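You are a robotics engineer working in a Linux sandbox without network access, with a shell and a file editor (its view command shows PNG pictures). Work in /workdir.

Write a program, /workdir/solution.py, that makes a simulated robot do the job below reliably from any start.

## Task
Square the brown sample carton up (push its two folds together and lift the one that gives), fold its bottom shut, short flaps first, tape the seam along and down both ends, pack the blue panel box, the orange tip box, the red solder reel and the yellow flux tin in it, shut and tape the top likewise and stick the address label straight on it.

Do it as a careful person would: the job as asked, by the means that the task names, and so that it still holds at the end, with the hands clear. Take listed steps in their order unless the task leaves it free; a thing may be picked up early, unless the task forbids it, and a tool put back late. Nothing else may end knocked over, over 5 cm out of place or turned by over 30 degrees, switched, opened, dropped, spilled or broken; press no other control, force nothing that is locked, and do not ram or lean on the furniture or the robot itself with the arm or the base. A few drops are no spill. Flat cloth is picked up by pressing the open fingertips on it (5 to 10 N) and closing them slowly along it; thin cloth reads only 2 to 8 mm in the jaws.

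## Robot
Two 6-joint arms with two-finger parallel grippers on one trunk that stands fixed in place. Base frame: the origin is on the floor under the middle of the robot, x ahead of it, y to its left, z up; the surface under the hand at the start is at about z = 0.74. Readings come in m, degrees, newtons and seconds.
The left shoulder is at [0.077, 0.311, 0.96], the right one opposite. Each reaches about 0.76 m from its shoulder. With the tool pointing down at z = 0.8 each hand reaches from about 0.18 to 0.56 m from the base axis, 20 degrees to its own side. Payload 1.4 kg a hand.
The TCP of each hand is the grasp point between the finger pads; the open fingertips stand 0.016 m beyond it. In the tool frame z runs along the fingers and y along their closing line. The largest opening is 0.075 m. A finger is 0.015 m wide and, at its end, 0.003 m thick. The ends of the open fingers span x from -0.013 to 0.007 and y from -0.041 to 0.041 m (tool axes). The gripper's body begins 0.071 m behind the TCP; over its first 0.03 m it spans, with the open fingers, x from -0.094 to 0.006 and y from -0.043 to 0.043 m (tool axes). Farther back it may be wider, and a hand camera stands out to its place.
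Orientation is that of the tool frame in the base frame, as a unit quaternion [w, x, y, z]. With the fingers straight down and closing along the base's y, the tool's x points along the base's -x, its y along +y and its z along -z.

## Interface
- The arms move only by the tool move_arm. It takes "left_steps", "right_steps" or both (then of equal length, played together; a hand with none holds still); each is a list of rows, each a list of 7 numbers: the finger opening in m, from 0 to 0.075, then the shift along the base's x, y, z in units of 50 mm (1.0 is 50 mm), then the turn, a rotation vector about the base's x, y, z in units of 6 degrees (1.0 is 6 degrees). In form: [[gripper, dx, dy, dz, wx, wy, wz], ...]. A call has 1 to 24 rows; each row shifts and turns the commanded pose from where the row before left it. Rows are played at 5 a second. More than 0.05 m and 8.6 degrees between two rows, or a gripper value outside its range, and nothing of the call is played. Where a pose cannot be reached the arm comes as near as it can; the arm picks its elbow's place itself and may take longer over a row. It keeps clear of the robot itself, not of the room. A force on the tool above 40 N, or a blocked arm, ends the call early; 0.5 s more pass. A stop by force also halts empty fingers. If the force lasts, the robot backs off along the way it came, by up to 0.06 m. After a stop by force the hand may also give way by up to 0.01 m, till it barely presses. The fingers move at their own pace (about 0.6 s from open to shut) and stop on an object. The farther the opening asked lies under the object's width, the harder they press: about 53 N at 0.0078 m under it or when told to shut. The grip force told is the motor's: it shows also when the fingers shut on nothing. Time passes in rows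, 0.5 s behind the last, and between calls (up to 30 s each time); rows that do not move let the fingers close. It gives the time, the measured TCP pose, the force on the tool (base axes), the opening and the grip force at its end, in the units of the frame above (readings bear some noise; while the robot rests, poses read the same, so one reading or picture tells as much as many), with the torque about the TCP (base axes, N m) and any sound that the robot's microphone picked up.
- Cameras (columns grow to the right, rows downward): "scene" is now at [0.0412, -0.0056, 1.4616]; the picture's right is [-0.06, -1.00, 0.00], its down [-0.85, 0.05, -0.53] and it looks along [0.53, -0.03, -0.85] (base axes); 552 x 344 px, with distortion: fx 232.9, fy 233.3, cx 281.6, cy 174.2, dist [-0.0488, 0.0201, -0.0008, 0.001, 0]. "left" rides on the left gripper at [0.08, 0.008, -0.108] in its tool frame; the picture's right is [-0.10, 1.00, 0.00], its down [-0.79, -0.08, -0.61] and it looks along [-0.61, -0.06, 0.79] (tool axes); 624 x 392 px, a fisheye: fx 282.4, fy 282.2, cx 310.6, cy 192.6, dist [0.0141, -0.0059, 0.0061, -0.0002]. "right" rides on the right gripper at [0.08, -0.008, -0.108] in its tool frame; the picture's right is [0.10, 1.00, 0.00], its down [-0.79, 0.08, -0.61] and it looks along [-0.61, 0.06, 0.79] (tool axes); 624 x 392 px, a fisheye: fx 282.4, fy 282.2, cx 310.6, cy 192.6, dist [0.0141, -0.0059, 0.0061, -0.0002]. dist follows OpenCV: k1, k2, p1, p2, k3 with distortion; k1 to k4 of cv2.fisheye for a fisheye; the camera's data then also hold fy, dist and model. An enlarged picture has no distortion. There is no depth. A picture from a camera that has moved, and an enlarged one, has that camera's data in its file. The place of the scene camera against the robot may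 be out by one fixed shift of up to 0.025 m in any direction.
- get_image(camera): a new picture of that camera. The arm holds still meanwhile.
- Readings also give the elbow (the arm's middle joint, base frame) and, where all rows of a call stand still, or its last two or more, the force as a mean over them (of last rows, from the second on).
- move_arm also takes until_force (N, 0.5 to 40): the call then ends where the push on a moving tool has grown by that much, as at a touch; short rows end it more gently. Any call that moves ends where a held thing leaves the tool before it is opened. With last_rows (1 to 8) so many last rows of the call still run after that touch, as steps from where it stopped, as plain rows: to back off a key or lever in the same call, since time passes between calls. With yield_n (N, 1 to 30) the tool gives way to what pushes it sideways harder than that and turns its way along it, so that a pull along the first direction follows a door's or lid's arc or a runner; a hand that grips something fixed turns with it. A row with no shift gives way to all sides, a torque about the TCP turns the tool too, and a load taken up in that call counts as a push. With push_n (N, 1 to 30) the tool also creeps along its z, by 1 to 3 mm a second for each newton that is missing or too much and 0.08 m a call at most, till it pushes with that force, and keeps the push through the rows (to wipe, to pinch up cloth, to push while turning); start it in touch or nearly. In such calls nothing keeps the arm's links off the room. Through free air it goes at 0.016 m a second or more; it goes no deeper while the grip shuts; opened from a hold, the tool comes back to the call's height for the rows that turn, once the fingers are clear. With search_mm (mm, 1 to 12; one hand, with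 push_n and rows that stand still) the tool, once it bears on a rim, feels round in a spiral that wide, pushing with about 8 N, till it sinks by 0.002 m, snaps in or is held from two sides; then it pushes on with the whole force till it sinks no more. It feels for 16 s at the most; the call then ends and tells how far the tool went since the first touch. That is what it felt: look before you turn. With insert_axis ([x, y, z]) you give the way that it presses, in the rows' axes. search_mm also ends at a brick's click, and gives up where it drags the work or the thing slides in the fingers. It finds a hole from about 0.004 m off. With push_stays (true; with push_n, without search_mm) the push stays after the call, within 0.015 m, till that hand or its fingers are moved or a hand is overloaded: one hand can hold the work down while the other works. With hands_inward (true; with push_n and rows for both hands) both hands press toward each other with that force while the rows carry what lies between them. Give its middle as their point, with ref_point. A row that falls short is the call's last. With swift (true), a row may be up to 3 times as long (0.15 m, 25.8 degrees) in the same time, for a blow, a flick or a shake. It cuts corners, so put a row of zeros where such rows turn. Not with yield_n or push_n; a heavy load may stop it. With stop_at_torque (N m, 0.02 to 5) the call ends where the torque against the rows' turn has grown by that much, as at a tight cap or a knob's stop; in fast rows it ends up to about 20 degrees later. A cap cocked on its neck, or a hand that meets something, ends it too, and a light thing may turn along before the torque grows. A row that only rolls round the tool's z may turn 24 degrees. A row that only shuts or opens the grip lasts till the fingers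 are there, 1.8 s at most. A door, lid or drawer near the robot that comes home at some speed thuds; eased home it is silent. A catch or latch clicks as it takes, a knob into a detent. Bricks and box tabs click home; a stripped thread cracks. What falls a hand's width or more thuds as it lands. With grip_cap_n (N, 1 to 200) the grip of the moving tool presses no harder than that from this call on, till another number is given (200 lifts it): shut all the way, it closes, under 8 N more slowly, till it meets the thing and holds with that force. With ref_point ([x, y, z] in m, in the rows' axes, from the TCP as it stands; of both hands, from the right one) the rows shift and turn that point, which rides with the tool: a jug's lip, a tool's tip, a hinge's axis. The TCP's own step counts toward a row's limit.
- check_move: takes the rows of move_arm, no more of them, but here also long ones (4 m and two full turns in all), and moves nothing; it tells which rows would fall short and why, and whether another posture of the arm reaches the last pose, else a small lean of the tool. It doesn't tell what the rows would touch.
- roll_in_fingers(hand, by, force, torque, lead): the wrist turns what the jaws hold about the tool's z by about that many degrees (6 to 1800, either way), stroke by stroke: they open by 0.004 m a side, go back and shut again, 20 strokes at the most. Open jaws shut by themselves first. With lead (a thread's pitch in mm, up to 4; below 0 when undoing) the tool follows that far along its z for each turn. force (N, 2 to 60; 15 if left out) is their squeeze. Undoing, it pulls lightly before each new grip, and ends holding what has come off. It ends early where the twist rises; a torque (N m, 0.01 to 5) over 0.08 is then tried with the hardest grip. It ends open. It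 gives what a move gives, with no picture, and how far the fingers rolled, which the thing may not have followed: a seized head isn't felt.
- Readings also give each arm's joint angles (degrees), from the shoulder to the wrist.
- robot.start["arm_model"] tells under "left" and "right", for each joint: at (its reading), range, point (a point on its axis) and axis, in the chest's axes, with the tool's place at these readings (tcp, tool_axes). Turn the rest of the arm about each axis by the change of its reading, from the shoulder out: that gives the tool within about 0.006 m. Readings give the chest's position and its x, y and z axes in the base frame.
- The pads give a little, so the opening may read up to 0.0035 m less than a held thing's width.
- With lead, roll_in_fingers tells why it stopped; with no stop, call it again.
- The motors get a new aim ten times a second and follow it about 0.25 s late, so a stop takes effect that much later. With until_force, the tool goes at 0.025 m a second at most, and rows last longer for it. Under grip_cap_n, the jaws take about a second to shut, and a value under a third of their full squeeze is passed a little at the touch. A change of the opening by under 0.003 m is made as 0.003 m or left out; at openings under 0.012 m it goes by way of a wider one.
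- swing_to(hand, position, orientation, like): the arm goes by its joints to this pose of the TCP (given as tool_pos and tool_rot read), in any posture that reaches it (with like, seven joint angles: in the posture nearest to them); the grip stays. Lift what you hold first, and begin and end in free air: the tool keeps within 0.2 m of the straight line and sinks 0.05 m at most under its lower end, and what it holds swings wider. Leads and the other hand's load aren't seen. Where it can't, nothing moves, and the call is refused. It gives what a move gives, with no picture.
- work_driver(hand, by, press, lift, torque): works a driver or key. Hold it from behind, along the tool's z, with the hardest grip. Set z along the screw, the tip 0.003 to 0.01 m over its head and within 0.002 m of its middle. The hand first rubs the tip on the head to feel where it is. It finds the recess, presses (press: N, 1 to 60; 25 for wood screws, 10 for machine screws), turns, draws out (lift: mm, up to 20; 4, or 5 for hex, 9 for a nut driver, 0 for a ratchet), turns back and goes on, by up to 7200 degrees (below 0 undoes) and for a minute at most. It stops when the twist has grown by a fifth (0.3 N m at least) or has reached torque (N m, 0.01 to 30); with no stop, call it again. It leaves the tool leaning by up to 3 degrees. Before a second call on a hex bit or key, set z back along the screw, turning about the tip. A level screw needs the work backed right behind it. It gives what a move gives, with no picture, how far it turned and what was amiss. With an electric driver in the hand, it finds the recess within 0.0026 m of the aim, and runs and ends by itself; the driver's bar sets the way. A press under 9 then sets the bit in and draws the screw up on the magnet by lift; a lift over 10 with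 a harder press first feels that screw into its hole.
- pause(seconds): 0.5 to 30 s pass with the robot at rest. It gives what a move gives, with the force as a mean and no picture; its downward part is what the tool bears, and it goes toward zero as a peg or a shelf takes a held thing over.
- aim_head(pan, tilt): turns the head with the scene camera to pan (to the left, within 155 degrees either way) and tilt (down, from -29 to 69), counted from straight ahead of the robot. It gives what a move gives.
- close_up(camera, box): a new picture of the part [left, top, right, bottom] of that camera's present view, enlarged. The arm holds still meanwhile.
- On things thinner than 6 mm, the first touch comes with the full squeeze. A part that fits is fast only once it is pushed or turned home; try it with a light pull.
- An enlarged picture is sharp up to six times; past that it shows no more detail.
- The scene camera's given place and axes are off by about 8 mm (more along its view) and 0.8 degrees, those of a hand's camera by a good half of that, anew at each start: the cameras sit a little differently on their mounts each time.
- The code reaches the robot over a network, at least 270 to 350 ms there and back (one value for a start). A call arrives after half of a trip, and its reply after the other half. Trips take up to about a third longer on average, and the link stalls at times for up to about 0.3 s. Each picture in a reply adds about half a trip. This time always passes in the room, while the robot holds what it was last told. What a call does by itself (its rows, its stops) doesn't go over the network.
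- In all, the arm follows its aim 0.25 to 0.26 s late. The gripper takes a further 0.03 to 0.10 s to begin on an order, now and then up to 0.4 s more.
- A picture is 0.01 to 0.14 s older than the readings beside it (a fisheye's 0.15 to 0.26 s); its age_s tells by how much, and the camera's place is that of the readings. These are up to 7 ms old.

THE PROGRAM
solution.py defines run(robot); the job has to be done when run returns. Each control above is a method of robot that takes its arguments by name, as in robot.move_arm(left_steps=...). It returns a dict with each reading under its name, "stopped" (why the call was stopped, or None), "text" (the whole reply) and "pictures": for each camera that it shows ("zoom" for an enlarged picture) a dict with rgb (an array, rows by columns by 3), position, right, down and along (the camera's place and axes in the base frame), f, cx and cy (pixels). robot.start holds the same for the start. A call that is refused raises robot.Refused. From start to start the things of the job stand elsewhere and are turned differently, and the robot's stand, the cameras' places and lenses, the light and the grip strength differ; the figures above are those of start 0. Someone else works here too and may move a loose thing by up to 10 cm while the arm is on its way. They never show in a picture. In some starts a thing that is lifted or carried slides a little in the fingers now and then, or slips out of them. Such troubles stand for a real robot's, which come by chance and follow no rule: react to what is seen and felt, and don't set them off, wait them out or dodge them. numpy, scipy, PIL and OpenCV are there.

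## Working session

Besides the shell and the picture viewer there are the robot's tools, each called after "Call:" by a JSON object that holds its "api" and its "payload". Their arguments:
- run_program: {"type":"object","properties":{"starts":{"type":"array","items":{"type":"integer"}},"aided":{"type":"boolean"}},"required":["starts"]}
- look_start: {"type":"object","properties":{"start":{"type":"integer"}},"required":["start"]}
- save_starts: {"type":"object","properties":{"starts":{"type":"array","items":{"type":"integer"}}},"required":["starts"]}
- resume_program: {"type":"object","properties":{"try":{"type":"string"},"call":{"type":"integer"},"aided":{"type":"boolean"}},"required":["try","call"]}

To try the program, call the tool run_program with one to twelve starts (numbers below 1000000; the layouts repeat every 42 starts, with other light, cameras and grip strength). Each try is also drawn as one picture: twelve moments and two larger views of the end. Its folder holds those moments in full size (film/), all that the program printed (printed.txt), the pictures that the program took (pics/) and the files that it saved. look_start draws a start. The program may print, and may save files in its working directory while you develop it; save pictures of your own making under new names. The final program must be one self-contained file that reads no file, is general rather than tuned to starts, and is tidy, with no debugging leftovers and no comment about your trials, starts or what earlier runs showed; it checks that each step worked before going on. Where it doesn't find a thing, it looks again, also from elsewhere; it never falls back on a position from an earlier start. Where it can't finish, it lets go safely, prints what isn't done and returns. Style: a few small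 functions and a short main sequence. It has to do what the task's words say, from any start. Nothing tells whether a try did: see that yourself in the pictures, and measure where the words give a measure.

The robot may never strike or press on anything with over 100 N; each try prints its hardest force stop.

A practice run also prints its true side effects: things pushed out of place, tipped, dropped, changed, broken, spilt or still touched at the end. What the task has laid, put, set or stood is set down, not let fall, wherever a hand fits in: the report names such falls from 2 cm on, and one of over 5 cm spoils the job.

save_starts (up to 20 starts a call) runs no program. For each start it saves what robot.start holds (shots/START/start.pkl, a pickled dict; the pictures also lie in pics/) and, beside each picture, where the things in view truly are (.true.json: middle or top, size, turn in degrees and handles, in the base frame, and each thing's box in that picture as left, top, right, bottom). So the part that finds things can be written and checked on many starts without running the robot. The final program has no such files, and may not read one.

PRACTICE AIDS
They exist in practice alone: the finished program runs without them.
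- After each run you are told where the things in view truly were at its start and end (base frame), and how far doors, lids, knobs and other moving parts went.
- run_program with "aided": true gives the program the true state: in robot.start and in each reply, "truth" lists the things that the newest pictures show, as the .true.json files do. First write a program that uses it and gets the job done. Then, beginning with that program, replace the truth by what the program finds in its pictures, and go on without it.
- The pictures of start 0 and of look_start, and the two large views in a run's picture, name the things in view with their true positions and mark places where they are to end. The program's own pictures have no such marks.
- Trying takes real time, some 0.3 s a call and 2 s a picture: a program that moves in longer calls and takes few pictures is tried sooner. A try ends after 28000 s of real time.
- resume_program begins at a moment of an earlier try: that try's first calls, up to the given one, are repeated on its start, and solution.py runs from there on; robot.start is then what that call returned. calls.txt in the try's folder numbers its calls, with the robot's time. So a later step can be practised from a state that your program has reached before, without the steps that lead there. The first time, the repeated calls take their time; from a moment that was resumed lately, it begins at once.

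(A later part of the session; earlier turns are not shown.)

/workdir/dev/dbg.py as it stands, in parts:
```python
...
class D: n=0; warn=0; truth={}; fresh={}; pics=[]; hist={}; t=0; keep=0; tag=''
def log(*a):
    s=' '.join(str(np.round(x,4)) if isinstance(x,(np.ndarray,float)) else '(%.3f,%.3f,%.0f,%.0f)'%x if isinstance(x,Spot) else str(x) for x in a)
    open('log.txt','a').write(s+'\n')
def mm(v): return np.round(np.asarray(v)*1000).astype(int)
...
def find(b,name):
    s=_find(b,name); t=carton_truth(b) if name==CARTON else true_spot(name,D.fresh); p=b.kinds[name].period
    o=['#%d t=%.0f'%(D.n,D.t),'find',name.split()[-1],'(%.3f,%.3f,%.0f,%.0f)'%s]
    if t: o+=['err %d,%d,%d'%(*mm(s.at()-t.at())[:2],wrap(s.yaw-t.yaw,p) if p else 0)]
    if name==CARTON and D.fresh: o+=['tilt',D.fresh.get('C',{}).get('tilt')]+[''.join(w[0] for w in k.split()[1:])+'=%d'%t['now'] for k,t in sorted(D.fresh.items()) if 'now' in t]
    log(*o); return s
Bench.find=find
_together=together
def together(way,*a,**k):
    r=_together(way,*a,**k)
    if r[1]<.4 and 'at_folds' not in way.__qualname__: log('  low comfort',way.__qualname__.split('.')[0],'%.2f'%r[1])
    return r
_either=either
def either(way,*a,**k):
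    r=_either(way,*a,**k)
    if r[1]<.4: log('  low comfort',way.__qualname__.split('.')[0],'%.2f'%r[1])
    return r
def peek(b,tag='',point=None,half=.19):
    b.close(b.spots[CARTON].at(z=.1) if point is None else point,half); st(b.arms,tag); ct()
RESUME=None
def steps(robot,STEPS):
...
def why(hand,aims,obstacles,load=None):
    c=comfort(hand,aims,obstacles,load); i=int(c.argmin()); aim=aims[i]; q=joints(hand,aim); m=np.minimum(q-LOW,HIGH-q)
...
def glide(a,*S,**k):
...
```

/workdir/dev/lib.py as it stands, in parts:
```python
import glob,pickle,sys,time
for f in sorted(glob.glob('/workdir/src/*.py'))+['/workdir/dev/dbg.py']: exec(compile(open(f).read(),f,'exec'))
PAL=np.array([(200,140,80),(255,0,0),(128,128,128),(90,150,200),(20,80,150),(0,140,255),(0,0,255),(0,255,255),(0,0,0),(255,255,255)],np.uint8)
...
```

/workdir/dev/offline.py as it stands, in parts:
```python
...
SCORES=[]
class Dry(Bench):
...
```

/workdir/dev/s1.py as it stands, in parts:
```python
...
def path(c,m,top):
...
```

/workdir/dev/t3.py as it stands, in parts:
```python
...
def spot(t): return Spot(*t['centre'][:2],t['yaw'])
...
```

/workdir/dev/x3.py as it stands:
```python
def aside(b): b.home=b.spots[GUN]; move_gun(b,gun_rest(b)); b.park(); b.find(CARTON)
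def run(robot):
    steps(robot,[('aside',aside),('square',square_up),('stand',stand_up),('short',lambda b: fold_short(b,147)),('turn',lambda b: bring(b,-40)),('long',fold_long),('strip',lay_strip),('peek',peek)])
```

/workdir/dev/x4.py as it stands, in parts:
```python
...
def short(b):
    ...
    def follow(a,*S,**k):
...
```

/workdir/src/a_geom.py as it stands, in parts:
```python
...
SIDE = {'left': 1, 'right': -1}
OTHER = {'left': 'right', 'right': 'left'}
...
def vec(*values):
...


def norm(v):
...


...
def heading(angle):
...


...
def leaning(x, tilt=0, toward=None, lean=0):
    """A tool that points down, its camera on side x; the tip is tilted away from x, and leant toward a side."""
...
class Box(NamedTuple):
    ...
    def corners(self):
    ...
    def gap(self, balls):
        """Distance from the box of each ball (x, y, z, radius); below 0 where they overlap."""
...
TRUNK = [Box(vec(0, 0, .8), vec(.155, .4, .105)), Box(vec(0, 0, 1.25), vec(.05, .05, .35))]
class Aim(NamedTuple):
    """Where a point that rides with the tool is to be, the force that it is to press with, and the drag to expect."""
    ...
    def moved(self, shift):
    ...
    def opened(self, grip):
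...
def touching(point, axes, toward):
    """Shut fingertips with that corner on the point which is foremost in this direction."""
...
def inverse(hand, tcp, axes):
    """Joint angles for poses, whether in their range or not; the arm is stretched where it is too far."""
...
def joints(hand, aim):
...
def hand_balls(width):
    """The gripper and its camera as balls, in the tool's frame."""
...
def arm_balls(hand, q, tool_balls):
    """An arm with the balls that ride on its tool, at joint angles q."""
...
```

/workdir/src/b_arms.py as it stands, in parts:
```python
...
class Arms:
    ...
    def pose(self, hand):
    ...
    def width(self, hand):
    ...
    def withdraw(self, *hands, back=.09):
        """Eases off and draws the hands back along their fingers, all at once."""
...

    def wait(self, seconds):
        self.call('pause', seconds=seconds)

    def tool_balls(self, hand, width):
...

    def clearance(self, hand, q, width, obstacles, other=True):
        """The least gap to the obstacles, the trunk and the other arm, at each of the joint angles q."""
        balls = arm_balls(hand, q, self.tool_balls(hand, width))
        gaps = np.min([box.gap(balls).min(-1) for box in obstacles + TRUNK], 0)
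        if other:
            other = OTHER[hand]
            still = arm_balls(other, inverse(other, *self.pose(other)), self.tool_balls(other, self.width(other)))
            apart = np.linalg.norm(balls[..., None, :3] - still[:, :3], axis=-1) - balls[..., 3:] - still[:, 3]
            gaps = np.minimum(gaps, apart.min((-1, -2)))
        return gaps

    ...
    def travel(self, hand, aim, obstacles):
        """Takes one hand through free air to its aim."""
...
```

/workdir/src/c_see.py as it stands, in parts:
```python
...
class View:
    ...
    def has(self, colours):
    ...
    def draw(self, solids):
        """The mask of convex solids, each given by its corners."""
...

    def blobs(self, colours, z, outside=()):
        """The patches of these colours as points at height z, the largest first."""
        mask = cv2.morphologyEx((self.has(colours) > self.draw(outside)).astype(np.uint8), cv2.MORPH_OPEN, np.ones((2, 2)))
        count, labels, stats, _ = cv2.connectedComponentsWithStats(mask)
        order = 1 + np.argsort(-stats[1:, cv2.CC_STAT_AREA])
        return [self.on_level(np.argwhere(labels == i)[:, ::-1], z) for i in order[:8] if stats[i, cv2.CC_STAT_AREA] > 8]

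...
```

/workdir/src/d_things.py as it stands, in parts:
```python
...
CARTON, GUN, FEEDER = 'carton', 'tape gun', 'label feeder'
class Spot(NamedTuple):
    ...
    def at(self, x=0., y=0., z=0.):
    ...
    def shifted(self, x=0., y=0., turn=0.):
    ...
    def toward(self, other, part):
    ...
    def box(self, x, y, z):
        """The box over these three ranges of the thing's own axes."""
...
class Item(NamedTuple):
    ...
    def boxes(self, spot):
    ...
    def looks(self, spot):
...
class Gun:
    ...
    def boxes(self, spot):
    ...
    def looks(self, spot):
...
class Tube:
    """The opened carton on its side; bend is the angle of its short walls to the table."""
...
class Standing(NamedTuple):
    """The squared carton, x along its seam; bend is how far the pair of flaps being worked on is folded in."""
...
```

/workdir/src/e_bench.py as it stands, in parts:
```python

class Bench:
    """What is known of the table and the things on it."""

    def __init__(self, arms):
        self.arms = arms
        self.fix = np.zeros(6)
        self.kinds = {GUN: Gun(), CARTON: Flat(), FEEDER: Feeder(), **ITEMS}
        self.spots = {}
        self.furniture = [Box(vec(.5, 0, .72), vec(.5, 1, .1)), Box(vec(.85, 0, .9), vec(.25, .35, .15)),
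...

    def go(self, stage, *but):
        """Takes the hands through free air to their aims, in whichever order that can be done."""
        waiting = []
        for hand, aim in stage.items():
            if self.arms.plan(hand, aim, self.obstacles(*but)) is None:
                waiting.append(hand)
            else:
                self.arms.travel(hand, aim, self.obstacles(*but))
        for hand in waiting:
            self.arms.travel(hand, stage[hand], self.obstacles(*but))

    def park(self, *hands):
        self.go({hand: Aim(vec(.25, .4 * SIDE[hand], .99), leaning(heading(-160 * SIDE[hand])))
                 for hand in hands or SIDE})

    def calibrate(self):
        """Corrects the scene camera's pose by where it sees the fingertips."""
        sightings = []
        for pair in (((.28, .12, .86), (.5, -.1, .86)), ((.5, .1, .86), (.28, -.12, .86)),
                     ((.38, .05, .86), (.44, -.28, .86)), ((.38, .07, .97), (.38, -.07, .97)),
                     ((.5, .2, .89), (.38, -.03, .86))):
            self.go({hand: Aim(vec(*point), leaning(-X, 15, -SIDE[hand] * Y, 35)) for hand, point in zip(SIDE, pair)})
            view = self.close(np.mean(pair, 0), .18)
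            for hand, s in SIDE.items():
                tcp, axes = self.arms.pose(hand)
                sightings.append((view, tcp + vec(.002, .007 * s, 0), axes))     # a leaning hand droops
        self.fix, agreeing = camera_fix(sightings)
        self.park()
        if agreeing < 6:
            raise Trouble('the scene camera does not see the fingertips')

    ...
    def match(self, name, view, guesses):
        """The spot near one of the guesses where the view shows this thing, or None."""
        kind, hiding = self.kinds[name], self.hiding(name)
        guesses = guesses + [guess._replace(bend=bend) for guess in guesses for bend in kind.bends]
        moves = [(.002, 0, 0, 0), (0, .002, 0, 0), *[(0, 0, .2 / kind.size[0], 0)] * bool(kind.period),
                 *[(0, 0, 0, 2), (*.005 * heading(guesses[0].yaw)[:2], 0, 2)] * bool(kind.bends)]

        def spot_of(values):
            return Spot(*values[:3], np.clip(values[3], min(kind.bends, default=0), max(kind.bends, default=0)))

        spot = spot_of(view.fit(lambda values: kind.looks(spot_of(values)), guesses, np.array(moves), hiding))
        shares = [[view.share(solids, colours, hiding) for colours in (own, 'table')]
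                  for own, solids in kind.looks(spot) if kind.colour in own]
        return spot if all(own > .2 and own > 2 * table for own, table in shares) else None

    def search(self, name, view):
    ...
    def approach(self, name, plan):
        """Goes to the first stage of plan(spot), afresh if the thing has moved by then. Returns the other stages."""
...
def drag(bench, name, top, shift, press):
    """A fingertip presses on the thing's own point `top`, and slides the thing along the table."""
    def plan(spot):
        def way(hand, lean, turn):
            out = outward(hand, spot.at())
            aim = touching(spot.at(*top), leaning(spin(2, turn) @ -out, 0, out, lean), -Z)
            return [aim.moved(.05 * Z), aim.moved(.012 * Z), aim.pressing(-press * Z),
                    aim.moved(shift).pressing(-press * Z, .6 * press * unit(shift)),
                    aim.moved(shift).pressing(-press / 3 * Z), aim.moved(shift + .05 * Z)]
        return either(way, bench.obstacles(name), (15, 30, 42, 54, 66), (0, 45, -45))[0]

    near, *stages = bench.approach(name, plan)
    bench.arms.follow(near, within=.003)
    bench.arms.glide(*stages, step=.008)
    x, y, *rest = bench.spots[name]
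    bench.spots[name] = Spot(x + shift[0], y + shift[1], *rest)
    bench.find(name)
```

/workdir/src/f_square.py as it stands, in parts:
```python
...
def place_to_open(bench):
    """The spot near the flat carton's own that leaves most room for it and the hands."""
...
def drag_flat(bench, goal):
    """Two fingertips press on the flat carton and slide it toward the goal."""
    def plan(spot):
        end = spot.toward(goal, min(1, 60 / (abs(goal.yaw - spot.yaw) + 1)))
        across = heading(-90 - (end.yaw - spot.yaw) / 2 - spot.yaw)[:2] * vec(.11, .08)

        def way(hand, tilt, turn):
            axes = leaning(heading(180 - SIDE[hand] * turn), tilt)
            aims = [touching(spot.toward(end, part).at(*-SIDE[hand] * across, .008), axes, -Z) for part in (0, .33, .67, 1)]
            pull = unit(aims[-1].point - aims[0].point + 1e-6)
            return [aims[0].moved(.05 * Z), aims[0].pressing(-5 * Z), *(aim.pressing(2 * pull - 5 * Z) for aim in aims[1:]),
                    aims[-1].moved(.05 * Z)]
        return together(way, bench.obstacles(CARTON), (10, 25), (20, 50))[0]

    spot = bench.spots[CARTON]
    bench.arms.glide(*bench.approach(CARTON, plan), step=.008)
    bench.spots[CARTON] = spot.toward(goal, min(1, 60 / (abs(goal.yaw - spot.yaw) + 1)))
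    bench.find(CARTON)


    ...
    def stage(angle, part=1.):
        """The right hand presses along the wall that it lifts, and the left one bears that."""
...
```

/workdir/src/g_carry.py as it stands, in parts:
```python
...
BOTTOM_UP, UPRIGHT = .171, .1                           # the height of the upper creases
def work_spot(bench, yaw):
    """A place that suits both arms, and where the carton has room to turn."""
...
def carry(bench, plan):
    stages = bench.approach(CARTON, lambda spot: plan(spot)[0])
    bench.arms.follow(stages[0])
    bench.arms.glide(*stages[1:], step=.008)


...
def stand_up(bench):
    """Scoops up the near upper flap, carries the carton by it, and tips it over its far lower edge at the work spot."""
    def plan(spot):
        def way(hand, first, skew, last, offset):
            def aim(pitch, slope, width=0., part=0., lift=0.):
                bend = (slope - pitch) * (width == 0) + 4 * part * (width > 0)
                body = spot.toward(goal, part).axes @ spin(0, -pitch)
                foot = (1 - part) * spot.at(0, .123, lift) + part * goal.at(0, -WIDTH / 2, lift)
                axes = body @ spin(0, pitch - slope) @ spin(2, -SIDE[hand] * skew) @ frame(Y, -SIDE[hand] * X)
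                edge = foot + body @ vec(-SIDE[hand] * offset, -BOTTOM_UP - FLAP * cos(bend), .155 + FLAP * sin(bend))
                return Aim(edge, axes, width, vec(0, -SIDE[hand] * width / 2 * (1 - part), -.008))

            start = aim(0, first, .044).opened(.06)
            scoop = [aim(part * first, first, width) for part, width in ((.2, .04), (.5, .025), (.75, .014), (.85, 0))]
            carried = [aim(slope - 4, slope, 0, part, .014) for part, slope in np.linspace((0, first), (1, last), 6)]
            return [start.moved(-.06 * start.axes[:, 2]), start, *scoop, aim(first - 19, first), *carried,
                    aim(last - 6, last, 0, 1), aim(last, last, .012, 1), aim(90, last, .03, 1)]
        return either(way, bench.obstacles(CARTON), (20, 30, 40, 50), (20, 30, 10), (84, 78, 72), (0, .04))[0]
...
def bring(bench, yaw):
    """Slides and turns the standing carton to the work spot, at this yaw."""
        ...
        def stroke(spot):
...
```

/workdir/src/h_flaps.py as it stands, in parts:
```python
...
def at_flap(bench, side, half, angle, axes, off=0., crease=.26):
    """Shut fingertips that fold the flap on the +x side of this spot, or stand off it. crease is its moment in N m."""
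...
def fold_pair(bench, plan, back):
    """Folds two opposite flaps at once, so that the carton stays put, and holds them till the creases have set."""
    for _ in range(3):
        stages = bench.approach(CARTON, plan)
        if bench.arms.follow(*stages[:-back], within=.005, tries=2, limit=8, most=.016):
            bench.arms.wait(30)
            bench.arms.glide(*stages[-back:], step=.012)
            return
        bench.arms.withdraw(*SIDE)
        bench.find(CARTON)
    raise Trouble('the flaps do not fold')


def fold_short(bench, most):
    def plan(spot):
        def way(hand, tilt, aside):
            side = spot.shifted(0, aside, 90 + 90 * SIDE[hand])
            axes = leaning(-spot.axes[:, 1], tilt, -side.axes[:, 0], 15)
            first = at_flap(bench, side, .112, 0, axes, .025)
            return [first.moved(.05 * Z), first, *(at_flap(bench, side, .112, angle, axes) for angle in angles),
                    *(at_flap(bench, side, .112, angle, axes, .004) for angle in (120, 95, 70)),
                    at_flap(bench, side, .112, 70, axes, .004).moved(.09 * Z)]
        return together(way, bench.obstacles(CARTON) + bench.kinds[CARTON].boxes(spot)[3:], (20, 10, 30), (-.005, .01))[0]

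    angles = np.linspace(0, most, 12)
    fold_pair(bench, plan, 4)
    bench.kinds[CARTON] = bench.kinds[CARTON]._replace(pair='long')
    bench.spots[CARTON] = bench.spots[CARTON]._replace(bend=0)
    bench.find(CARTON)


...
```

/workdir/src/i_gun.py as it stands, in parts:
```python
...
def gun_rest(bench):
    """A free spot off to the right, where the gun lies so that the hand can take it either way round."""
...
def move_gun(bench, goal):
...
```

View /workdir/view/a.png

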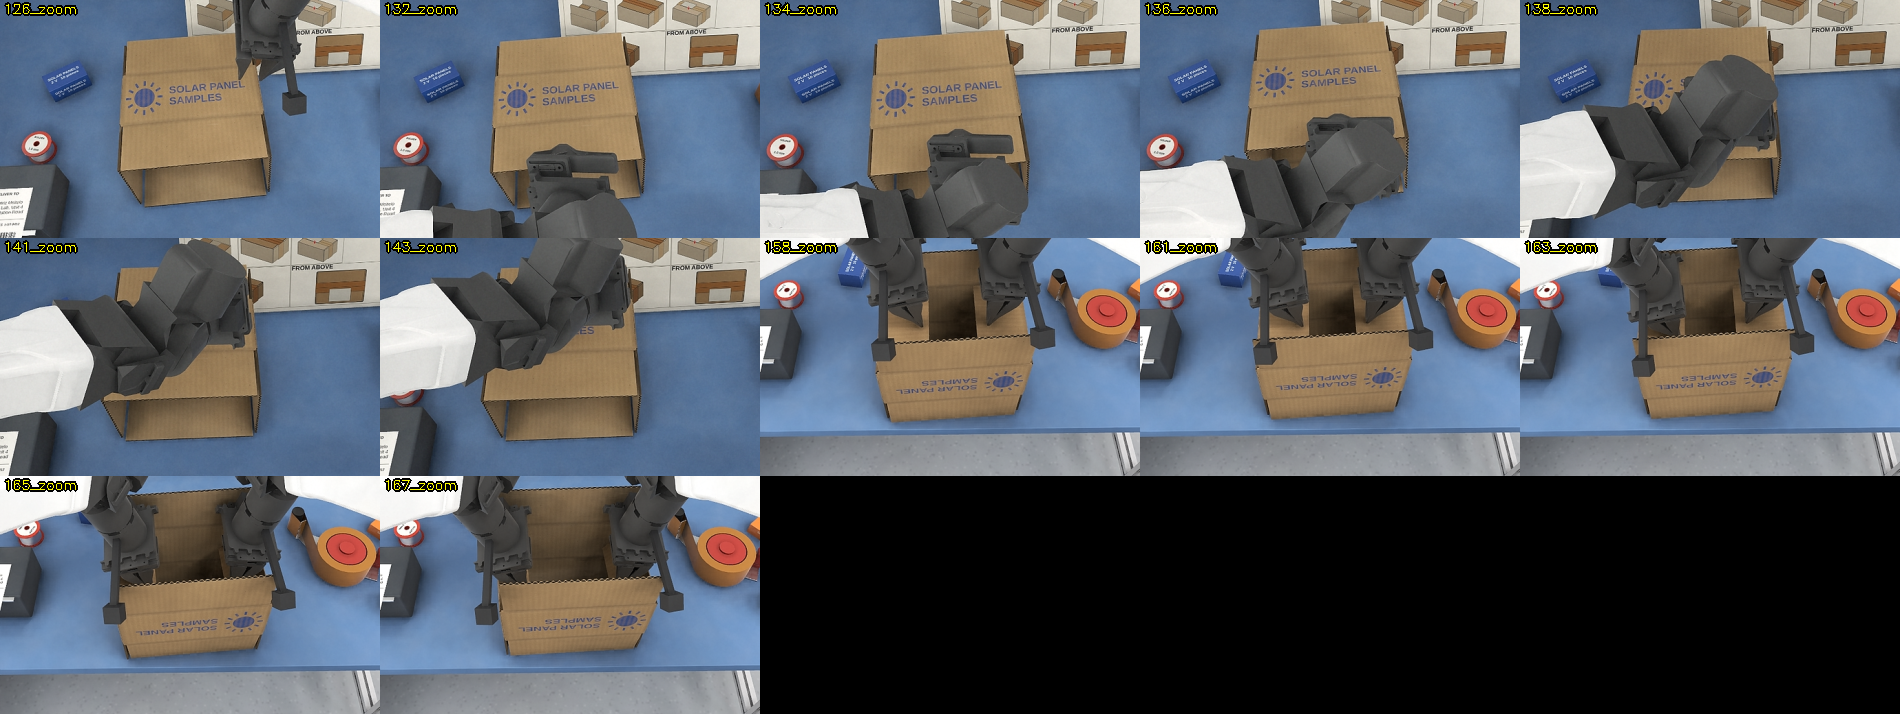

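```bash
cd /workdir; cat > dev/ed.py <<'E'
import os; os.chdir('/workdir')
def sub(f,a,b):
    f=[x for x in __import__('glob').glob('src/%s_*.py'%f)+[f] if os.path.exists(x)][0]
    s=open(f).read(); assert s.count(a)==1,(f,a,s.count(a)); open(f,'w').write(s.replace(a,b))
def cut(f,a,z,b):
    """replace from a up to (not including) z; z=None: to the end"""
    f=[x for x in __import__('glob').glob('src/%s_*.py'%f)+[f] if os.path.exists(x)][0]
    s=open(f).read(); assert s.count(a)==1,(f,a,s.count(a)); i=s.index(a); j=len(s) if z is None else s.index(z,i+1); open(f,'w').write(s[:i]+b+s[j:])
E
python3 - <<'E'
exec(open('/workdir/dev/ed.py').read())
cut('b','    def clearance','    def plan','''    def apart(self, hand, q, width):
        """The gap to the other arm, at each of the joint angles q."""
        other = OTHER[hand]
        balls = arm_balls(hand, q, self.tool_balls(hand, width))[..., None, :]
        still = arm_balls(other, inverse(other, *self.pose(other)), self.tool_balls(other, self.width(other)))
        return (np.linalg.norm(balls[..., :3] - still[:, :3], axis=-1) - balls[..., 3] - still[:, 3]).min((-1, -2))

    def clearance(self, hand, q, width, obstacles):
        """The least gap to the obstacles, the trunk and the other arm, at each of the joint angles q."""
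        balls = arm_balls(hand, q, self.tool_balls(hand, width))
        return np.min([self.apart(hand, q, width), *(box.gap(balls).min(-1) for box in obstacles + TRUNK)], 0)

''')
sub('b','''    def wait(''','''    def stroke(self, *stages, step=.008):
        """Glides through the stages, and draws back if that is cut short."""
        done = self.glide(*stages, step=step)
        if not done:
            self.withdraw(*stages[0])
        return done

    def wait(''')
cut('e','    def go(','    def calibrate','''    def go(self, stage, *but):
        """Takes the hands through free air to their aims; an idle hand that is in the way is parked first."""
        def apart(hand):
            return arms.apart(hand, joints(hand, stage[hand]), stage[hand].grip)

        arms, obstacles = self.arms, self.obstacles(*but)
        idle = set(SIDE) - set(arms.load)
        for hand in sorted(stage, key=apart, reverse=True):
            if OTHER[hand] in idle and (apart(hand) < .04 or arms.plan(hand, stage[hand], obstacles) is None):
                arms.travel(OTHER[hand], PARKED[OTHER[hand]], obstacles)
            arms.travel(hand, stage[hand], obstacles)
            idle.discard(hand)

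    def park(self, *hands):
        self.go({hand: PARKED[hand] for hand in hands or set(SIDE) - set(self.arms.load)})

''')
sub('e','''class Bench:''','''PARKED = {hand: Aim(vec(.25, .4 * s, .99), leaning(heading(-160 * s))) for hand, s in SIDE.items()}


class Bench:''')
sub('e',"    bench.arms.glide(*stages, step=.008)\n    x, y","    bench.arms.stroke(*stages)\n    x, y")
sub('e',"""        return spot if all(own > .2 and own > 2 * table for own, table in shares) else None
""","""        self.misfit = view.misfit(kind.looks(spot), hiding + [self.furniture[1].corners()])
        return spot if all(own > .2 and own > 2 * table for own, table in shares) and self.misfit < .25 else None
""")
sub('c','''    def blobs(''','''    def misfit(self, looks, outside):
        """The bare table inside the outline and the thing's colours just around it, against its colours inside."""
        inside = self.draw([solid for _, solids in looks for solid in solids])
        around = cv2.dilate(inside, np.ones((int(inside.sum() ** .5 / 3) | 1,) * 2)) > inside | self.draw(outside)
        own = self.has(' '.join(colours for colours, _ in looks).replace('dark', ''))
        return (self.has('table')[inside > 0].sum() + own[around].sum()) / (own[inside > 0].sum() + 1)

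    def blobs(''')
cut('f',"        across = heading(-90","            pull = unit","""        across = heading(-90 - (end.yaw - spot.yaw) / 2 - spot.yaw)[:2] * vec(.11, .08)
        ahead = heading(-spot.yaw)[:2] * np.clip(.36 - spot.x, 0, .09)

        def way(hand, tilt, turn):
            axes = leaning(heading(180 - SIDE[hand] * turn), tilt)
            place = np.clip(ahead - SIDE[hand] * across, (-.16, -.1), (.16, .1))
            aims = [touching(spot.toward(end, part).at(*place, .008), axes, -Z) for part in (0, .33, .67, 1)]
""")
sub('f',"(10, 25), (20, 50))[0]","(10, 25), (20, 50, 80))[0]")
sub('f',"bench.arms.glide(*bench.approach(CARTON, plan), step=.008)","bench.arms.stroke(*bench.approach(CARTON, plan))")
sub('g',"bench.arms.glide(*stages[1:], step=.008)","bench.arms.stroke(*stages[1:])")
sub('g',"(1 - part), -.008))","(1 - part), -.022))")
sub('g',"start = aim(0, first, .044).opened(.06)","start = aim(0, first, .062).opened(.075)")
sub('g',"((.2, .04), (.5, .025), (.75, .014), (.85, 0))","((.2, .06), (.5, .04), (.75, .022), (.85, 0))")
sub('g',"start.moved(-.06 * start","start.moved(-.07 * start")
sub('g',"aim(last, last, .012, 1), aim(90, last, .03, 1)","aim(last, last, .014, 1), aim(90, last, .035, 1)")
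cut('h',"def fold_short","    angles = np.lin",'''def fold_short(bench, most):
    def plan(spot):
        def way(hand, turn):
            side = spot.shifted(turn=90 + 90 * SIDE[hand])

            def aim(angle, off=0.):
                axes = leaning(heading(side.yaw + SIDE[hand] * turn), np.interp(angle, (90, 147), (40, 21)))
                return at_flap(bench, side, .112, angle, axes, off)
            return [aim(0, .025).moved(.05 * Z), aim(0, .025), *map(aim, angles),
                    *(aim(angle, .004) for angle in (120, 95, 70)), aim(70, .004).moved(.09 * Z)]
        return together(way, bench.obstacles(CARTON) + bench.kinds[CARTON].boxes(spot)[3:], (0, 12, 24))[0]

''')
sub('h',"""        if bench.arms.follow(*stages[:-back], within=.005, tries=2, limit=8, most=.016):
""","""        if (bench.arms.follow(*stages[:-back], within=.005, tries=2, limit=15, most=.035)
                and bench.arms.follow(stages[-back - 1], most=.015)):
""")
sub('dev/dbg.py',"'(%.3f,%.3f,%.0f,%.0f)'%s]","'(%.3f,%.3f,%.0f,%.0f)'%s,'m%.2f'%b.misfit]")
sub('dev/dbg.py',"Bench.find=find","""Bench.find=find
_match=Bench.match
def match(b,name,*a):
    s=_match(b,name,*a)
    if s is None: log('   no match',name,'m%.2f'%b.misfit)
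    return s
Bench.match=match
def V(f,v=1):
    def g(b):
        D.verbose=v
        try: f(b)
        finally: D.verbose=0
    return g""")
E
cat > /tmp/o1.py <<'E'
exec(open('/workdir/dev/offline.py').read())
def fold_pair(bench,plan,back):
    S=plan(bench.spots[CARTON]); g=[]
    for s in S:
        B=[arm_balls(h,joints(h,s[h]),hand_balls(0)) for h in SIDE]
        g.append((np.linalg.norm(B[0][:,None,:3]-B[1][:,:3],axis=-1)-B[0][:,None,3]-B[1][:,3]).min())
    print('  gap',mm(min(g)),np.argmin(g),[why(h,[s[h] for s in S],bench.obstacles(CARTON)+bench.kinds[CARTON].boxes(bench.spots[CARTON])[3:]*(bench.kinds[CARTON].pair=='short'))[:30] for h in SIDE])
for n in (1,6,8,12,4):
    b=Dry(n); b.spots[GUN]=gun_rest(b); SCORES.clear()
    if n in(6,8): drag_flat(b,place_to_open(b))
    b.spots[CARTON]=place_to_open(b).shifted(.025)._replace(bend=90); b.kinds[CARTON]=Tube()
    try: stand_up(b)
    except Trouble: pass
    print(n,np.round(SCORES,2))
    for rim in BOTTOM_UP,UPRIGHT:
        b.kinds[CARTON]=Standing(rim,'short'); b.spots[CARTON]=work_spot(b,-90); fold_short(b,147)
E
dev/mk dev/dbg.py dev/x3.py && python3 /tmp/o1.py
```

```text
15:18:52
1 [-2.05 -2.06 -1.29  0.35 -0.73 -1.28 -0.93 -0.2  -0.41  0.44 -1.15 -2.05  0.69 -0.69  0.88 -0.09 -2.06  0.35  0.68 -0.73  0.02  0.88 -0.18  0.91 -0.72  0.91 -0.13 -0.16 -0.08  0.16 -2.01 -0.01  0.64  0.85  0.91  0.65
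  0.12  0.62 -1.01 -1.42  0.02  0.31 -0.72  0.84 -0.01 -0.72  0.85  0.01  0.88  0.04 -0.06  0.45 -0.97  0.13  0.04 -0.51  0.28  0.22 -0.63  0.34  0.74 -0.01 -0.03  0.19  0.38 -0.11 -0.14  0.51 -0.69 -1.58 -0.01  0.3
  0.38 -0.72  0.19 -0.04 -0.22 -0.03  0.86 -1.29 -0.01 -0.72  0.48 -0.69  0.45 -0.07 -1.29  0.42 -0.25  0.3   0.89 -0.72 -1.29  0.07  0.88  0.11 -0.72 -0.72 -1.29  0.62 -0.04  0.88 -0.11 -1.34  0.46  0.88 -0.72  0.88
 -0.04 -1.34  0.5  -0.72  0.88 -0.04 -1.34  0.6  -0.72 -1.11  0.3   0.19  0.91  0.91  0.91  0.91]
  gap 13 14 ['l[0] 1.00 link0 gap 110 to [  ', 'r[0] 1.00 link0 gap 111 to [  ']
  gap 17 14 ['l[0] 1.00 link0 gap 107 to [  ', 'r[0] 1.00 link0 gap 107 to [  ']
6 [ 0.94 -0.47 -0.53  0.23  0.59 -0.47 -0.46 -0.48  0.55  0.77  0.94 -0.4  -0.47  0.88  0.53 -0.6  -0.47  0.97  1.   -0.02  0.94  0.84  0.97 -0.41  0.3   0.94 -0.47 -0.35  0.94  0.94 -0.47  0.97  0.94  0.94 -0.4   0.3
  0.94  0.3   1.   -0.47 -0.47  0.97 -0.32  0.97  0.07  0.97 -0.86  0.94  0.3   0.97  0.97  0.97  0.3   1.   -0.29  0.3   0.3   0.62  0.97  0.94  0.97  0.12  1.    0.17  1.    1.   -0.47  0.94  0.94  0.94  0.97  0.97
  0.97  0.94  0.94 -0.13  0.71  0.97  0.97  1.    1.    0.94  0.11  0.75  0.97  0.94  0.97  0.97  0.97 -0.1   0.2   0.97  0.94  0.19  0.97  0.68  0.97  0.97  0.97  0.26  0.94  0.94  0.97  0.28  0.97  0.97  0.63  0.97
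  0.49  0.94  0.94  0.97  0.97  0.97  0.77  0.94  0.94  0.97  0.97  1.    1.   -0.79  0.53  0.88 -0.47 -0.47 -0.46  0.55  0.33  0.33  0.97  0.94  0.59 -0.53 -0.47 -0.47  0.97  0.94 -0.47 -0.47 -0.41 -0.47  0.97  0.97
  0.84  0.33 -0.48  0.88  0.97  0.97  0.97 -0.6  -0.32 -0.53  0.94 -0.02  0.94  0.17 -0.4  -0.4   0.3   0.3   1.    0.97  0.97  0.75  0.97 -0.29  0.3   0.3   0.97  0.94 -0.35  1.    0.97  0.97  0.97 -0.86  0.97  0.3
  0.3   0.3   0.97 -0.13  1.    1.    0.07  1.   -0.47  1.    0.2   0.97  0.94  0.62  0.11  0.12  0.97  0.68  0.97  0.97  0.94  0.94  0.97  0.94  0.19 -0.1   0.97  0.97  0.94  0.94  1.    0.97  0.94  0.97  0.26  0.94
  0.71  1.    0.94  0.63  0.97  0.94  0.28  0.94  0.97  0.94  0.97  0.97  0.49  0.97  0.97  0.97  0.97  0.94  0.77  0.94  0.94  0.97  0.97  1.    1.    0.91  0.91  0.91  0.91]
  gap 17 14 ['l[0] 1.00 link0 gap 114 to [  ', 'r[0] 1.00 link0 gap 114 to [  ']
  gap 17 14 ['l[0] 1.00 link0 gap 114 to [  ', 'r[0] 1.00 link0 gap 114 to [  ']
8 [ 0.97  0.97 -0.04  0.97  1.   -0.72  0.97  0.29  1.    1.    0.69  1.    0.97  0.15  0.94 -0.54 -0.29  0.97  0.8   0.97  0.87  1.   -0.24  1.    0.95  0.97  0.75 -0.68  0.12  0.97  0.97 -1.18  0.97  0.97  0.98  0.49
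  0.97  0.97  0.53  0.18  1.    0.87  0.97  0.01  0.97  0.97 -0.01  0.97  0.97  0.97  0.75  0.94 -0.39  0.97 -0.88  0.97 -0.29  0.93  0.78  0.24  0.97  0.97  0.92  0.94 -0.01  0.41  0.79  0.97 -0.01  0.97 -0.16 -0.66
  0.94  0.3   0.97 -0.86  0.94  0.54  0.97  0.53 -1.48  0.91 -0.15  0.94  0.5   0.45  0.48  0.97  0.02  0.97 -0.76 -1.4   0.85  0.94  1.   -0.11  0.97  1.   -0.57  0.69 -0.98  0.97  0.97  0.97  0.56  0.97  0.97  0.45
  0.97  0.28  0.97  0.97  0.97  0.97  0.97  0.77  0.97  0.97  0.97  0.78  1.    0.8   0.97  0.87  0.97  0.94  0.78  0.04  0.97  0.94  0.88 -0.04  0.97  0.29  1.    0.97  1.    0.3   0.97  0.58 -1.11  0.97  0.94  0.12
  0.97  0.97  0.75  0.97  0.02 -0.54  1.    1.    0.97  0.97 -0.01 -0.11  0.9   0.87  0.97  0.97  1.   -0.57  0.93  0.15 -0.98  0.01  0.97 -0.39 -0.88  0.97  0.94  0.97  0.94  0.53  0.97  0.97  0.94  0.49  0.97  0.41
  0.85  0.97  1.    0.24  0.97  0.97  0.97  0.94  0.92  0.69  0.91  0.65  0.97  1.   -0.01  0.97  0.97  0.56  0.97  0.79  0.94  0.94  0.45  1.   -0.16  0.97  0.28 -0.66  0.97  0.97  0.97  0.54  0.98  0.97  0.97  0.97
  0.97  1.    0.53  0.97  0.97  0.97  0.75  0.97  0.97  1.    0.45  0.5   0.97  0.97  0.77  0.97  0.48  0.97  0.97  0.97  0.97  0.97  0.97  0.78  0.78  0.91  0.91  0.91  0.91]
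  gap 15 14 ['l[0] 1.00 link0 gap 112 to [  ', 'r[0] 1.00 link0 gap 114 to [  ']
  gap 17 14 ['l[0] 1.00 link0 gap 112 to [  ', 'r[0] 1.00 link0 gap 112 to [  ']
12 [ 0.94  0.94  1.    0.94  0.64  0.79  0.77  0.94  0.89  0.26  0.24  0.94 -0.16 -0.01  0.26  0.69 -0.27 -0.21  0.6   1.    0.97  1.    0.25  0.97  1.    1.    0.94  0.97  1.    0.97  0.9   0.91  0.94  1.    0.38  0.36
  0.94 -0.01 -0.    0.15  1.    0.94  0.05 -0.12  1.    0.97  1.    1.    0.97  1.    0.8   0.97  1.   -0.28  0.97  1.    0.94  0.94  1.    1.    0.97  1.    1.    0.53  0.68  0.97  0.97  1.    0.36 -0.11  0.14  0.26
  1.    1.    0.21  1.   -0.01  0.97  0.97  0.57  0.97  1.    0.73  1.   -0.11  0.94  0.94  0.97 -0.33  0.97  0.69  1.    0.94  1.    0.94  0.32  0.94 -0.53  0.94  0.25 -0.25  0.15  1.    0.74  0.09  1.    0.49 -0.23
  0.97  0.32  0.03  1.    0.94  0.97  0.94 -0.06  0.94  0.47 -0.25  0.16  0.91  0.91  0.91  0.91]
  gap 15 14 ['l[0] 1.00 link0 gap 112 to [  ', 'r[0] 1.00 link0 gap 114 to [  ']
  gap 17 14 ['l[0] 1.00 link0 gap 112 to [  ', 'r[0] 1.00 link0 gap 112 to [  ']
4 [ 1.   -0.87  1.    0.01  1.    0.32 -1.48  0.11  0.97  0.97  1.    0.52  0.88  0.91 -0.31  0.97  1.    1.    0.94 -0.01 -1.48 -0.86  0.94 -0.72  1.    0.11  0.97  1.    0.79  0.76 -0.22  0.74  0.97  1.   -0.01  0.97
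  0.94 -0.86  1.    0.88  0.21  0.01 -0.76  0.97 -1.48 -0.72 -0.29 -0.01  0.94  0.52  0.3   0.97  0.74  0.94  0.88  0.97 -0.72  0.94  0.21 -0.26 -0.28  1.   -0.01  0.01  0.88 -0.01 -1.48  0.52  0.74  0.97  0.94 -0.72
  0.37  0.88 -0.25  0.76  0.3   0.4   0.7   0.97  0.91  0.94  0.91 -0.8   1.    0.88  0.88 -0.01  0.3   0.97  0.97  0.76 -0.3   1.    0.94 -0.09 -0.8   0.31  0.97 -0.39  0.82  0.97  0.07  0.94 -0.8   0.55  0.97 -0.39
  0.31  0.88 -0.8   0.94  0.86 -0.39  0.31  0.88  0.06  0.88  0.2   0.43  0.91  0.91  0.91  0.91]
  gap 13 14 ['l[0] 1.00 link0 gap 110 to [  ', 'r[0] 1.00 link0 gap 111 to [  ']
  gap 17 14 ['l[0] 1.00 link0 gap 107 to [  ', 'r[0] 1.00 link0 gap 107 to [  ']
```

```bash
cd /workdir; python3 - <<'E'
exec(open('/workdir/dev/ed.py').read())
sub('h',"np.interp(angle, (90, 147), (40, 21))","min(42, 168 - angle)")
E
sed -i 's/print(n,np.round(SCORES,2))/print(n,np.round(SCORES[-1],2))/; s/in (1,6,8,12,4)/in (1,)/' /tmp/o1.py
cat > dev/x3.py <<'E'
def aside(b): b.home=b.spots[GUN]; move_gun(b,gun_rest(b)); b.park(); b.find(CARTON)
def run(robot):
    steps(robot,[('aside',aside),('square',square_up),('stand',stand_up),('short',lambda b: fold_short(b,147)),('turn',lambda b: bring(b,-40)),('long',fold_long),('strip',lay_strip),('peek',peek)])
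E
dev/mk dev/dbg.py dev/x3.py && python3 /tmp/o1.py
```

```text
15:20:04
1 0.91
  gap 23 13 ['l[0] 0.92 J4=75', 'r[11] 0.87 tool[-12  25 -88] g']
  gap 23 13 ['l[0] 1.00 link0 gap 107 to [  ', 'r[0] 1.00 link0 gap 107 to [  ']
```

Call:
{"api": "run_program", "payload": {"starts": [1,6,8], "aided": true}}

```text
start 1: the program ran to its end; ended at 545 s after 266 calls; force stops 0; side effects: none; picture: runs/077_start1/film.png
truly, at the start (base frame, m): blue panel box middle [0.692, 0.183, 0.759], turned -10.0 degrees; brown sample carton inside top [0.463, 0.144, 0.818], turned -92.0 degrees; orange tip box middle [0.599, -0.431, 0.752], turned -138.0 degrees; red solder reel middle [0.619, 0.311, 0.756], turned 157.0 degrees; yellow flux tin middle [0.443, -0.392, 0.755], turned 170.0 degrees; address label middle [0.448, 0.335, 0.815], turned -90.0 degrees; brown sample carton back bottom flap middle [0.414, -0.005, 0.751], turned to 0.0 degrees (shut 90.0, open 0.0); brown sample carton back wall middle [0.501, -0.007, 0.751], turned to 178.0 degrees (shut 90.0, open 0.0); brown sample carton front bottom flap middle [0.419, 0.145, 0.742], turned to 0.0 degrees (shut 90.0, open 0.0); brown sample carton left bottom flap middle [0.424, 0.18, 0.748], turned to 0.0 degrees (shut 90.0, open 0.0); label feeder middle [0.481, 0.335, 0.777], turned -90.0 degrees; brown sample carton back top flap middle [0.587, -0.01, 0.751], turned to 0.0 degrees (shut 90.0, open 0.0); red tape gun middle [0.519, -0.256, 0.769], turned 10.0 degrees; brown sample carton left wall middle [0.506, 0.178, 0.748], turned to 2.0 degrees (shut 90.0, open 0.0); brown sample carton front top flap middle [0.592, 0.14, 0.742], turned to 0.0 degrees (shut 90.0, open 0.0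)
truly, at the end (base frame, m): brown sample carton middle [0.49, 0.041, 0.864], turned -8.0 degrees; blue panel box middle [0.692, 0.183, 0.759], turned -10.0 degrees; brown sample carton inside top [0.5, 0.117, 0.906], turned -8.0 degrees; orange tip box middle [0.599, -0.431, 0.752], turned -138.0 degrees; red solder reel middle [0.619, 0.311, 0.756], turned 157.0 degrees; yellow flux tin middle [0.443, -0.392, 0.755], turned 170.0 degrees; address label middle [0.448, 0.335, 0.815], turned -90.0 degrees; brown sample carton back bottom flap middle [0.514, 0.169, 0.942], turned to 37.4 degrees (shut 90.0, open 0.0); brown sample carton front bottom flap middle [0.493, 0.061, 0.944], turned to 33.0 degrees (shut 90.0, open 0.0); brown sample carton left bottom flap middle [0.43, 0.125, 0.905], turned to 95.3 degrees (shut 90.0, open 0.0); brown sample carton left wall middle [0.393, 0.131, 0.864], turned to 87.4 degrees (shut 90.0, open 0.0); brown sample carton back wall middle [0.517, 0.192, 0.864], turned to 92.6 degrees (shut 90.0, open 0.0); brown sample carton right bottom flap middle [0.577, 0.108, 0.906], turned to 93.0 degrees (shut 90.0, open 0.0); brown sample carton front top flap middle [0.49, 0.04, 0.778], turned to -1.5 degrees (shut 90.0, open 0.0); brown sample carton left top flap middle [0.393, 0.131, 0.782], turned to 0.1 degrees (shut 90.0, open 0.0); brown sample carton back top flap middle [0.517, 0.191, 0.778], turned to 1.1 degrees (shut 90.0, open 0.0)
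truly, parts that move: brown sample carton back bottom flap turns from 90 (shut) to 0 (open) degrees: 0 at the start, -3.8 to 72.3 on the way, 37.4 at the end; brown sample carton back wall turns from 90 (shut) to 0 (open) degrees: 178 at the start, 45 to 178 on the way, 92.6 at the end; brown sample carton front bottom flap turns from 90 (shut) to 0 (open) degrees: 0 at the start, -2.1 to 60.7 on the way, 33 at the end; brown sample carton left bottom flap turns from 90 (shut) to 0 (open) degrees: 0 at the start, 0 to 158.1 on the way, 95.3 at the end; brown sample carton back top flap turns from 90 (shut) to 0 (open) degrees: 0 at the start, 0 to 8.2 on the way, 1.1 at the end; brown sample carton left wall turns from 90 (shut) to 0 (open) degrees: 2 at the start, 2 to 135 on the way, 87.4 at the end; brown sample carton front top flap turns from 90 (shut) to 0 (open) degrees: 0 at the start, -4.2 to 3.7 on the way, -1.5 at the end; brown sample carton left top flap turns from 90 (shut) to 0 (open) degrees: 0 at the start, 0 to 0.1 on the way, 0.1 at the end

start 6: the program ran to its end; ended at 534 s after 256 calls; force stops 0; side effects: so carton back bottom is still touched; so carton front bottom is still touched; so gun is still touched; picture: runs/077_start6/film.png
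truly, at the start (base frame, m): blue panel box middle [0.586, 0.222, 0.759], turned -166.0 degrees; brown sample carton inside top [0.259, 0.016, 0.82], turned -111.0 degrees; orange tip box middle [0.651, -0.388, 0.752], turned -147.0 degrees; red solder reel middle [0.541, -0.024, 0.756], turned -112.0 degrees; yellow flux tin middle [0.345, -0.474, 0.755], turned -161.0 degrees; address label middle [0.299, 0.355, 0.815], turned -122.0 degrees; brown sample carton left bottom flap middle [0.234, 0.064, 0.75], turned to 0.0 degrees (shut 90.0, open 0.0); brown sample carton left wall middle [0.311, 0.035, 0.751], turned to 2.0 degrees (shut 90.0, open 0.0); brown sample carton front bottom flap middle [0.218, 0.033, 0.743], turned to 0.0 degrees (shut 90.0, open 0.0); brown sample carton left top flap middle [0.388, 0.005, 0.752], turned to 0.0 degrees (shut 90.0, open 0.0); brown sample carton front top flap middle [0.379, -0.029, 0.745], turned to 0.0 degrees (shut 90.0, open 0.0); red tape gun middle [0.369, -0.256, 0.769], turned 10.0 degrees; brown sample carton back bottom flap middle [0.164, -0.107, 0.75], turned to 0.0 degrees (shut 90.0, open 0.0); brown sample carton back wall middle [0.245, -0.138, 0.751], turned to 178.0 degrees (shut 90.0, open 0.0); label feeder middle [0.327, 0.338, 0.777], turned -122.0 degrees; brown sample carton back top flap middle [0.326, -0.169, 0.751], turned to 0.1 degrees (shut 90.0, open 0.0)
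truly, at the end (base frame, m): brown sample carton middle [0.267, -0.037, 0.888], turned -37.0 degrees; blue panel box middle [0.586, 0.222, 0.759], turned -166.0 degrees; brown sample carton inside top [0.305, 0.031, 0.928], turned -37.0 degrees; orange tip box middle [0.651, -0.388, 0.752], turned -147.0 degrees; red solder reel middle [0.542, -0.024, 0.756], turned -111.0 degrees; yellow flux tin middle [0.345, -0.474, 0.755], turned -161.0 degrees; address label middle [0.299, 0.355, 0.815], turned -122.0 degrees; brown sample carton left bottom flap middle [0.248, 0.073, 0.91], turned to 90.8 degrees (shut 90.0, open 0.0); brown sample carton left wall middle [0.229, 0.089, 0.858], turned to 88.8 degrees (shut 90.0, open 0.0); red tape gun middle [0.404, -0.047, 1.093], turned -42.0 degrees; brown sample carton front bottom flap middle [0.28, 0.002, 0.934], turned to 90.4 degrees (shut 90.0, open 0.0); brown sample carton back bottom flap middle [0.329, 0.062, 0.934], turned to 90.4 degrees (shut 90.0, open 0.0); brown sample carton back wall middle [0.362, 0.084, 0.888], turned to 91.2 degrees (shut 90.0, open 0.0); brown sample carton left top flap middle [0.246, 0.075, 0.779], turned to 0.3 degrees (shut 90.0, open 0.0); brown sample carton right bottom flap middle [0.363, -0.011, 0.95], turned to 90.8 degrees (shut 90.0, open 0.0); brown sample carton front top flap middle [0.287, -0.049, 0.805], turned to 3.0 degrees (shut 90.0, open 0.0)
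truly, parts that move: brown sample carton left bottom flap turns from 90 (shut) to 0 (open) degrees: 0 at the start, -0.2 to 144 on the way, 90.8 at the end; brown sample carton left wall turns from 90 (shut) to 0 (open) degrees: 2 at the start, 2 to 135 on the way, 88.8 at the end; brown sample carton front bottom flap turns from 90 (shut) to 0 (open) degrees: 0 at the start, -0.7 to 90.4 on the way, 90.4 at the end; brown sample carton left top flap turns from 90 (shut) to 0 (open) degrees: 0 at the start, 0 to 0.4 on the way, 0.3 at the end; brown sample carton front top flap turns from 90 (shut) to 0 (open) degrees: 0 at the start, -2.2 to 3.7 on the way, 3 at the end; brown sample carton back bottom flap turns from 90 (shut) to 0 (open) degrees: 0 at the start, -2.1 to 90.4 on the way, 90.4 at the end; brown sample carton back wall turns from 90 (shut) to 0 (open) degrees: 178 at the start, 45 to 178 on the way, 91.2 at the end; brown sample carton back top flap turns from 90 (shut) to 0 (open) degrees: 0.1 at the start, -1 to 4.1 on the way, -0.4 at the end

start 8: the program ran to its end; ended at 539 s after 238 calls; force stops 0; side effects: so gun is still touched; so carton right bottom is still touched; picture: runs/077_start8/film.png
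truly, at the start (base frame, m): blue panel box middle [0.54, 0.332, 0.759], turned -57.0 degrees; brown sample carton inside top [0.267, 0.156, 0.818], turned -106.0 degrees; orange tip box middle [0.258, -0.423, 0.752], turned -114.0 degrees; red solder reel middle [0.389, 0.353, 0.756], turned -101.0 degrees; yellow flux tin middle [0.466, -0.479, 0.755], turned 55.0 degrees; address label middle [0.235, 0.345, 0.815], turned -88.0 degrees; brown sample carton left wall middle [0.317, 0.178, 0.748], turned to 2.0 degrees (shut 90.0, open 0.0); red tape gun middle [0.319, -0.256, 0.769], turned 10.0 degrees; label feeder middle [0.268, 0.346, 0.777], turned -88.0 degrees; brown sample carton left bottom flap middle [0.237, 0.201, 0.748], turned to 0.0 degrees (shut 90.0, open 0.0); brown sample carton left top flap middle [0.396, 0.156, 0.748], turned to 0.0 degrees (shut 90.0, open 0.0); brown sample carton front bottom flap middle [0.224, 0.168, 0.742], turned to 0.0 degrees (shut 90.0, open 0.0); brown sample carton front top flap middle [0.39, 0.121, 0.742], turned to 0.0 degrees (shut 90.0, open 0.0); brown sample carton back wall middle [0.266, 0.0, 0.751], turned to 178.0 degrees (shut 90.0, open 0.0); brown sample carton back bottom flap middle [0.183, 0.024, 0.751], turned to 0.0 degrees (shut 90.0, open 0.0); brown sample carton back top flap middle [0.349, -0.023, 0.751], turned to 0.0 degrees (shut 90.0, open 0.0)
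truly, at the end (base frame, m): brown sample carton middle [0.272, 0.068, 0.864], turned -42.0 degrees; blue panel box middle [0.54, 0.332, 0.759], turned -57.0 degrees; brown sample carton inside top [0.324, 0.125, 0.906], turned -42.0 degrees; orange tip box middle [0.258, -0.423, 0.752], turned -114.0 degrees; red solder reel middle [0.389, 0.353, 0.756], turned -101.0 degrees; yellow flux tin middle [0.466, -0.479, 0.755], turned 55.0 degrees; address label middle [0.235, 0.345, 0.815], turned -88.0 degrees; brown sample carton right bottom flap middle [0.379, 0.075, 0.908], turned to 89.8 degrees (shut 90.0, open 0.0); brown sample carton front bottom flap middle [0.277, 0.073, 0.95], turned to 11.2 degrees (shut 90.0, open 0.0); red tape gun middle [0.442, 0.015, 1.053], turned -17.0 degrees; brown sample carton back bottom flap middle [0.369, 0.173, 0.949], turned to 17.1 degrees (shut 90.0, open 0.0); brown sample carton left bottom flap middle [0.269, 0.174, 0.913], turned to 82.6 degrees (shut 90.0, open 0.0); brown sample carton back wall middle [0.376, 0.181, 0.864], turned to 90.5 degrees (shut 90.0, open 0.0); brown sample carton right wall middle [0.407, 0.05, 0.864], turned to 89.5 degrees (shut 90.0, open 0.0); brown sample carton left wall middle [0.241, 0.199, 0.864], turned to 89.5 degrees (shut 90.0, open 0.0); brown sample carton front top flap middle [0.273, 0.068, 0.778], turned to 0.4 degrees (shut 90.0, open 0.0)
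truly, parts that move: brown sample carton left wall turns from 90 (shut) to 0 (open) degrees: 2 at the start, 2 to 135 on the way, 89.5 at the end; brown sample carton left bottom flap turns from 90 (shut) to 0 (open) degrees: 0 at the start, 0 to 136.9 on the way, 82.6 at the end; brown sample carton left top flap turns from 90 (shut) to 0 (open) degrees: 0 at the start, 0 to 3.7 on the way, 1.1 at the end; brown sample carton front bottom flap turns from 90 (shut) to 0 (open) degrees: 0 at the start, 0 to 30.7 on the way, 11.2 at the end; brown sample carton front top flap turns from 90 (shut) to 0 (open) degrees: 0 at the start, 0 to 1.3 on the way, 0.4 at the end; brown sample carton back wall turns from 90 (shut) to 0 (open) degrees: 178 at the start, 45 to 178 on the way, 90.5 at the end; brown sample carton back bottom flap turns from 90 (shut) to 0 (open) degrees: 0 at the start, -1.1 to 34.7 on the way, 17.1 at the end; brown sample carton back top flap turns from 90 (shut) to 0 (open) degrees: 0 at the start, 0 to 1.6 on the way, 1.6 at the end
```

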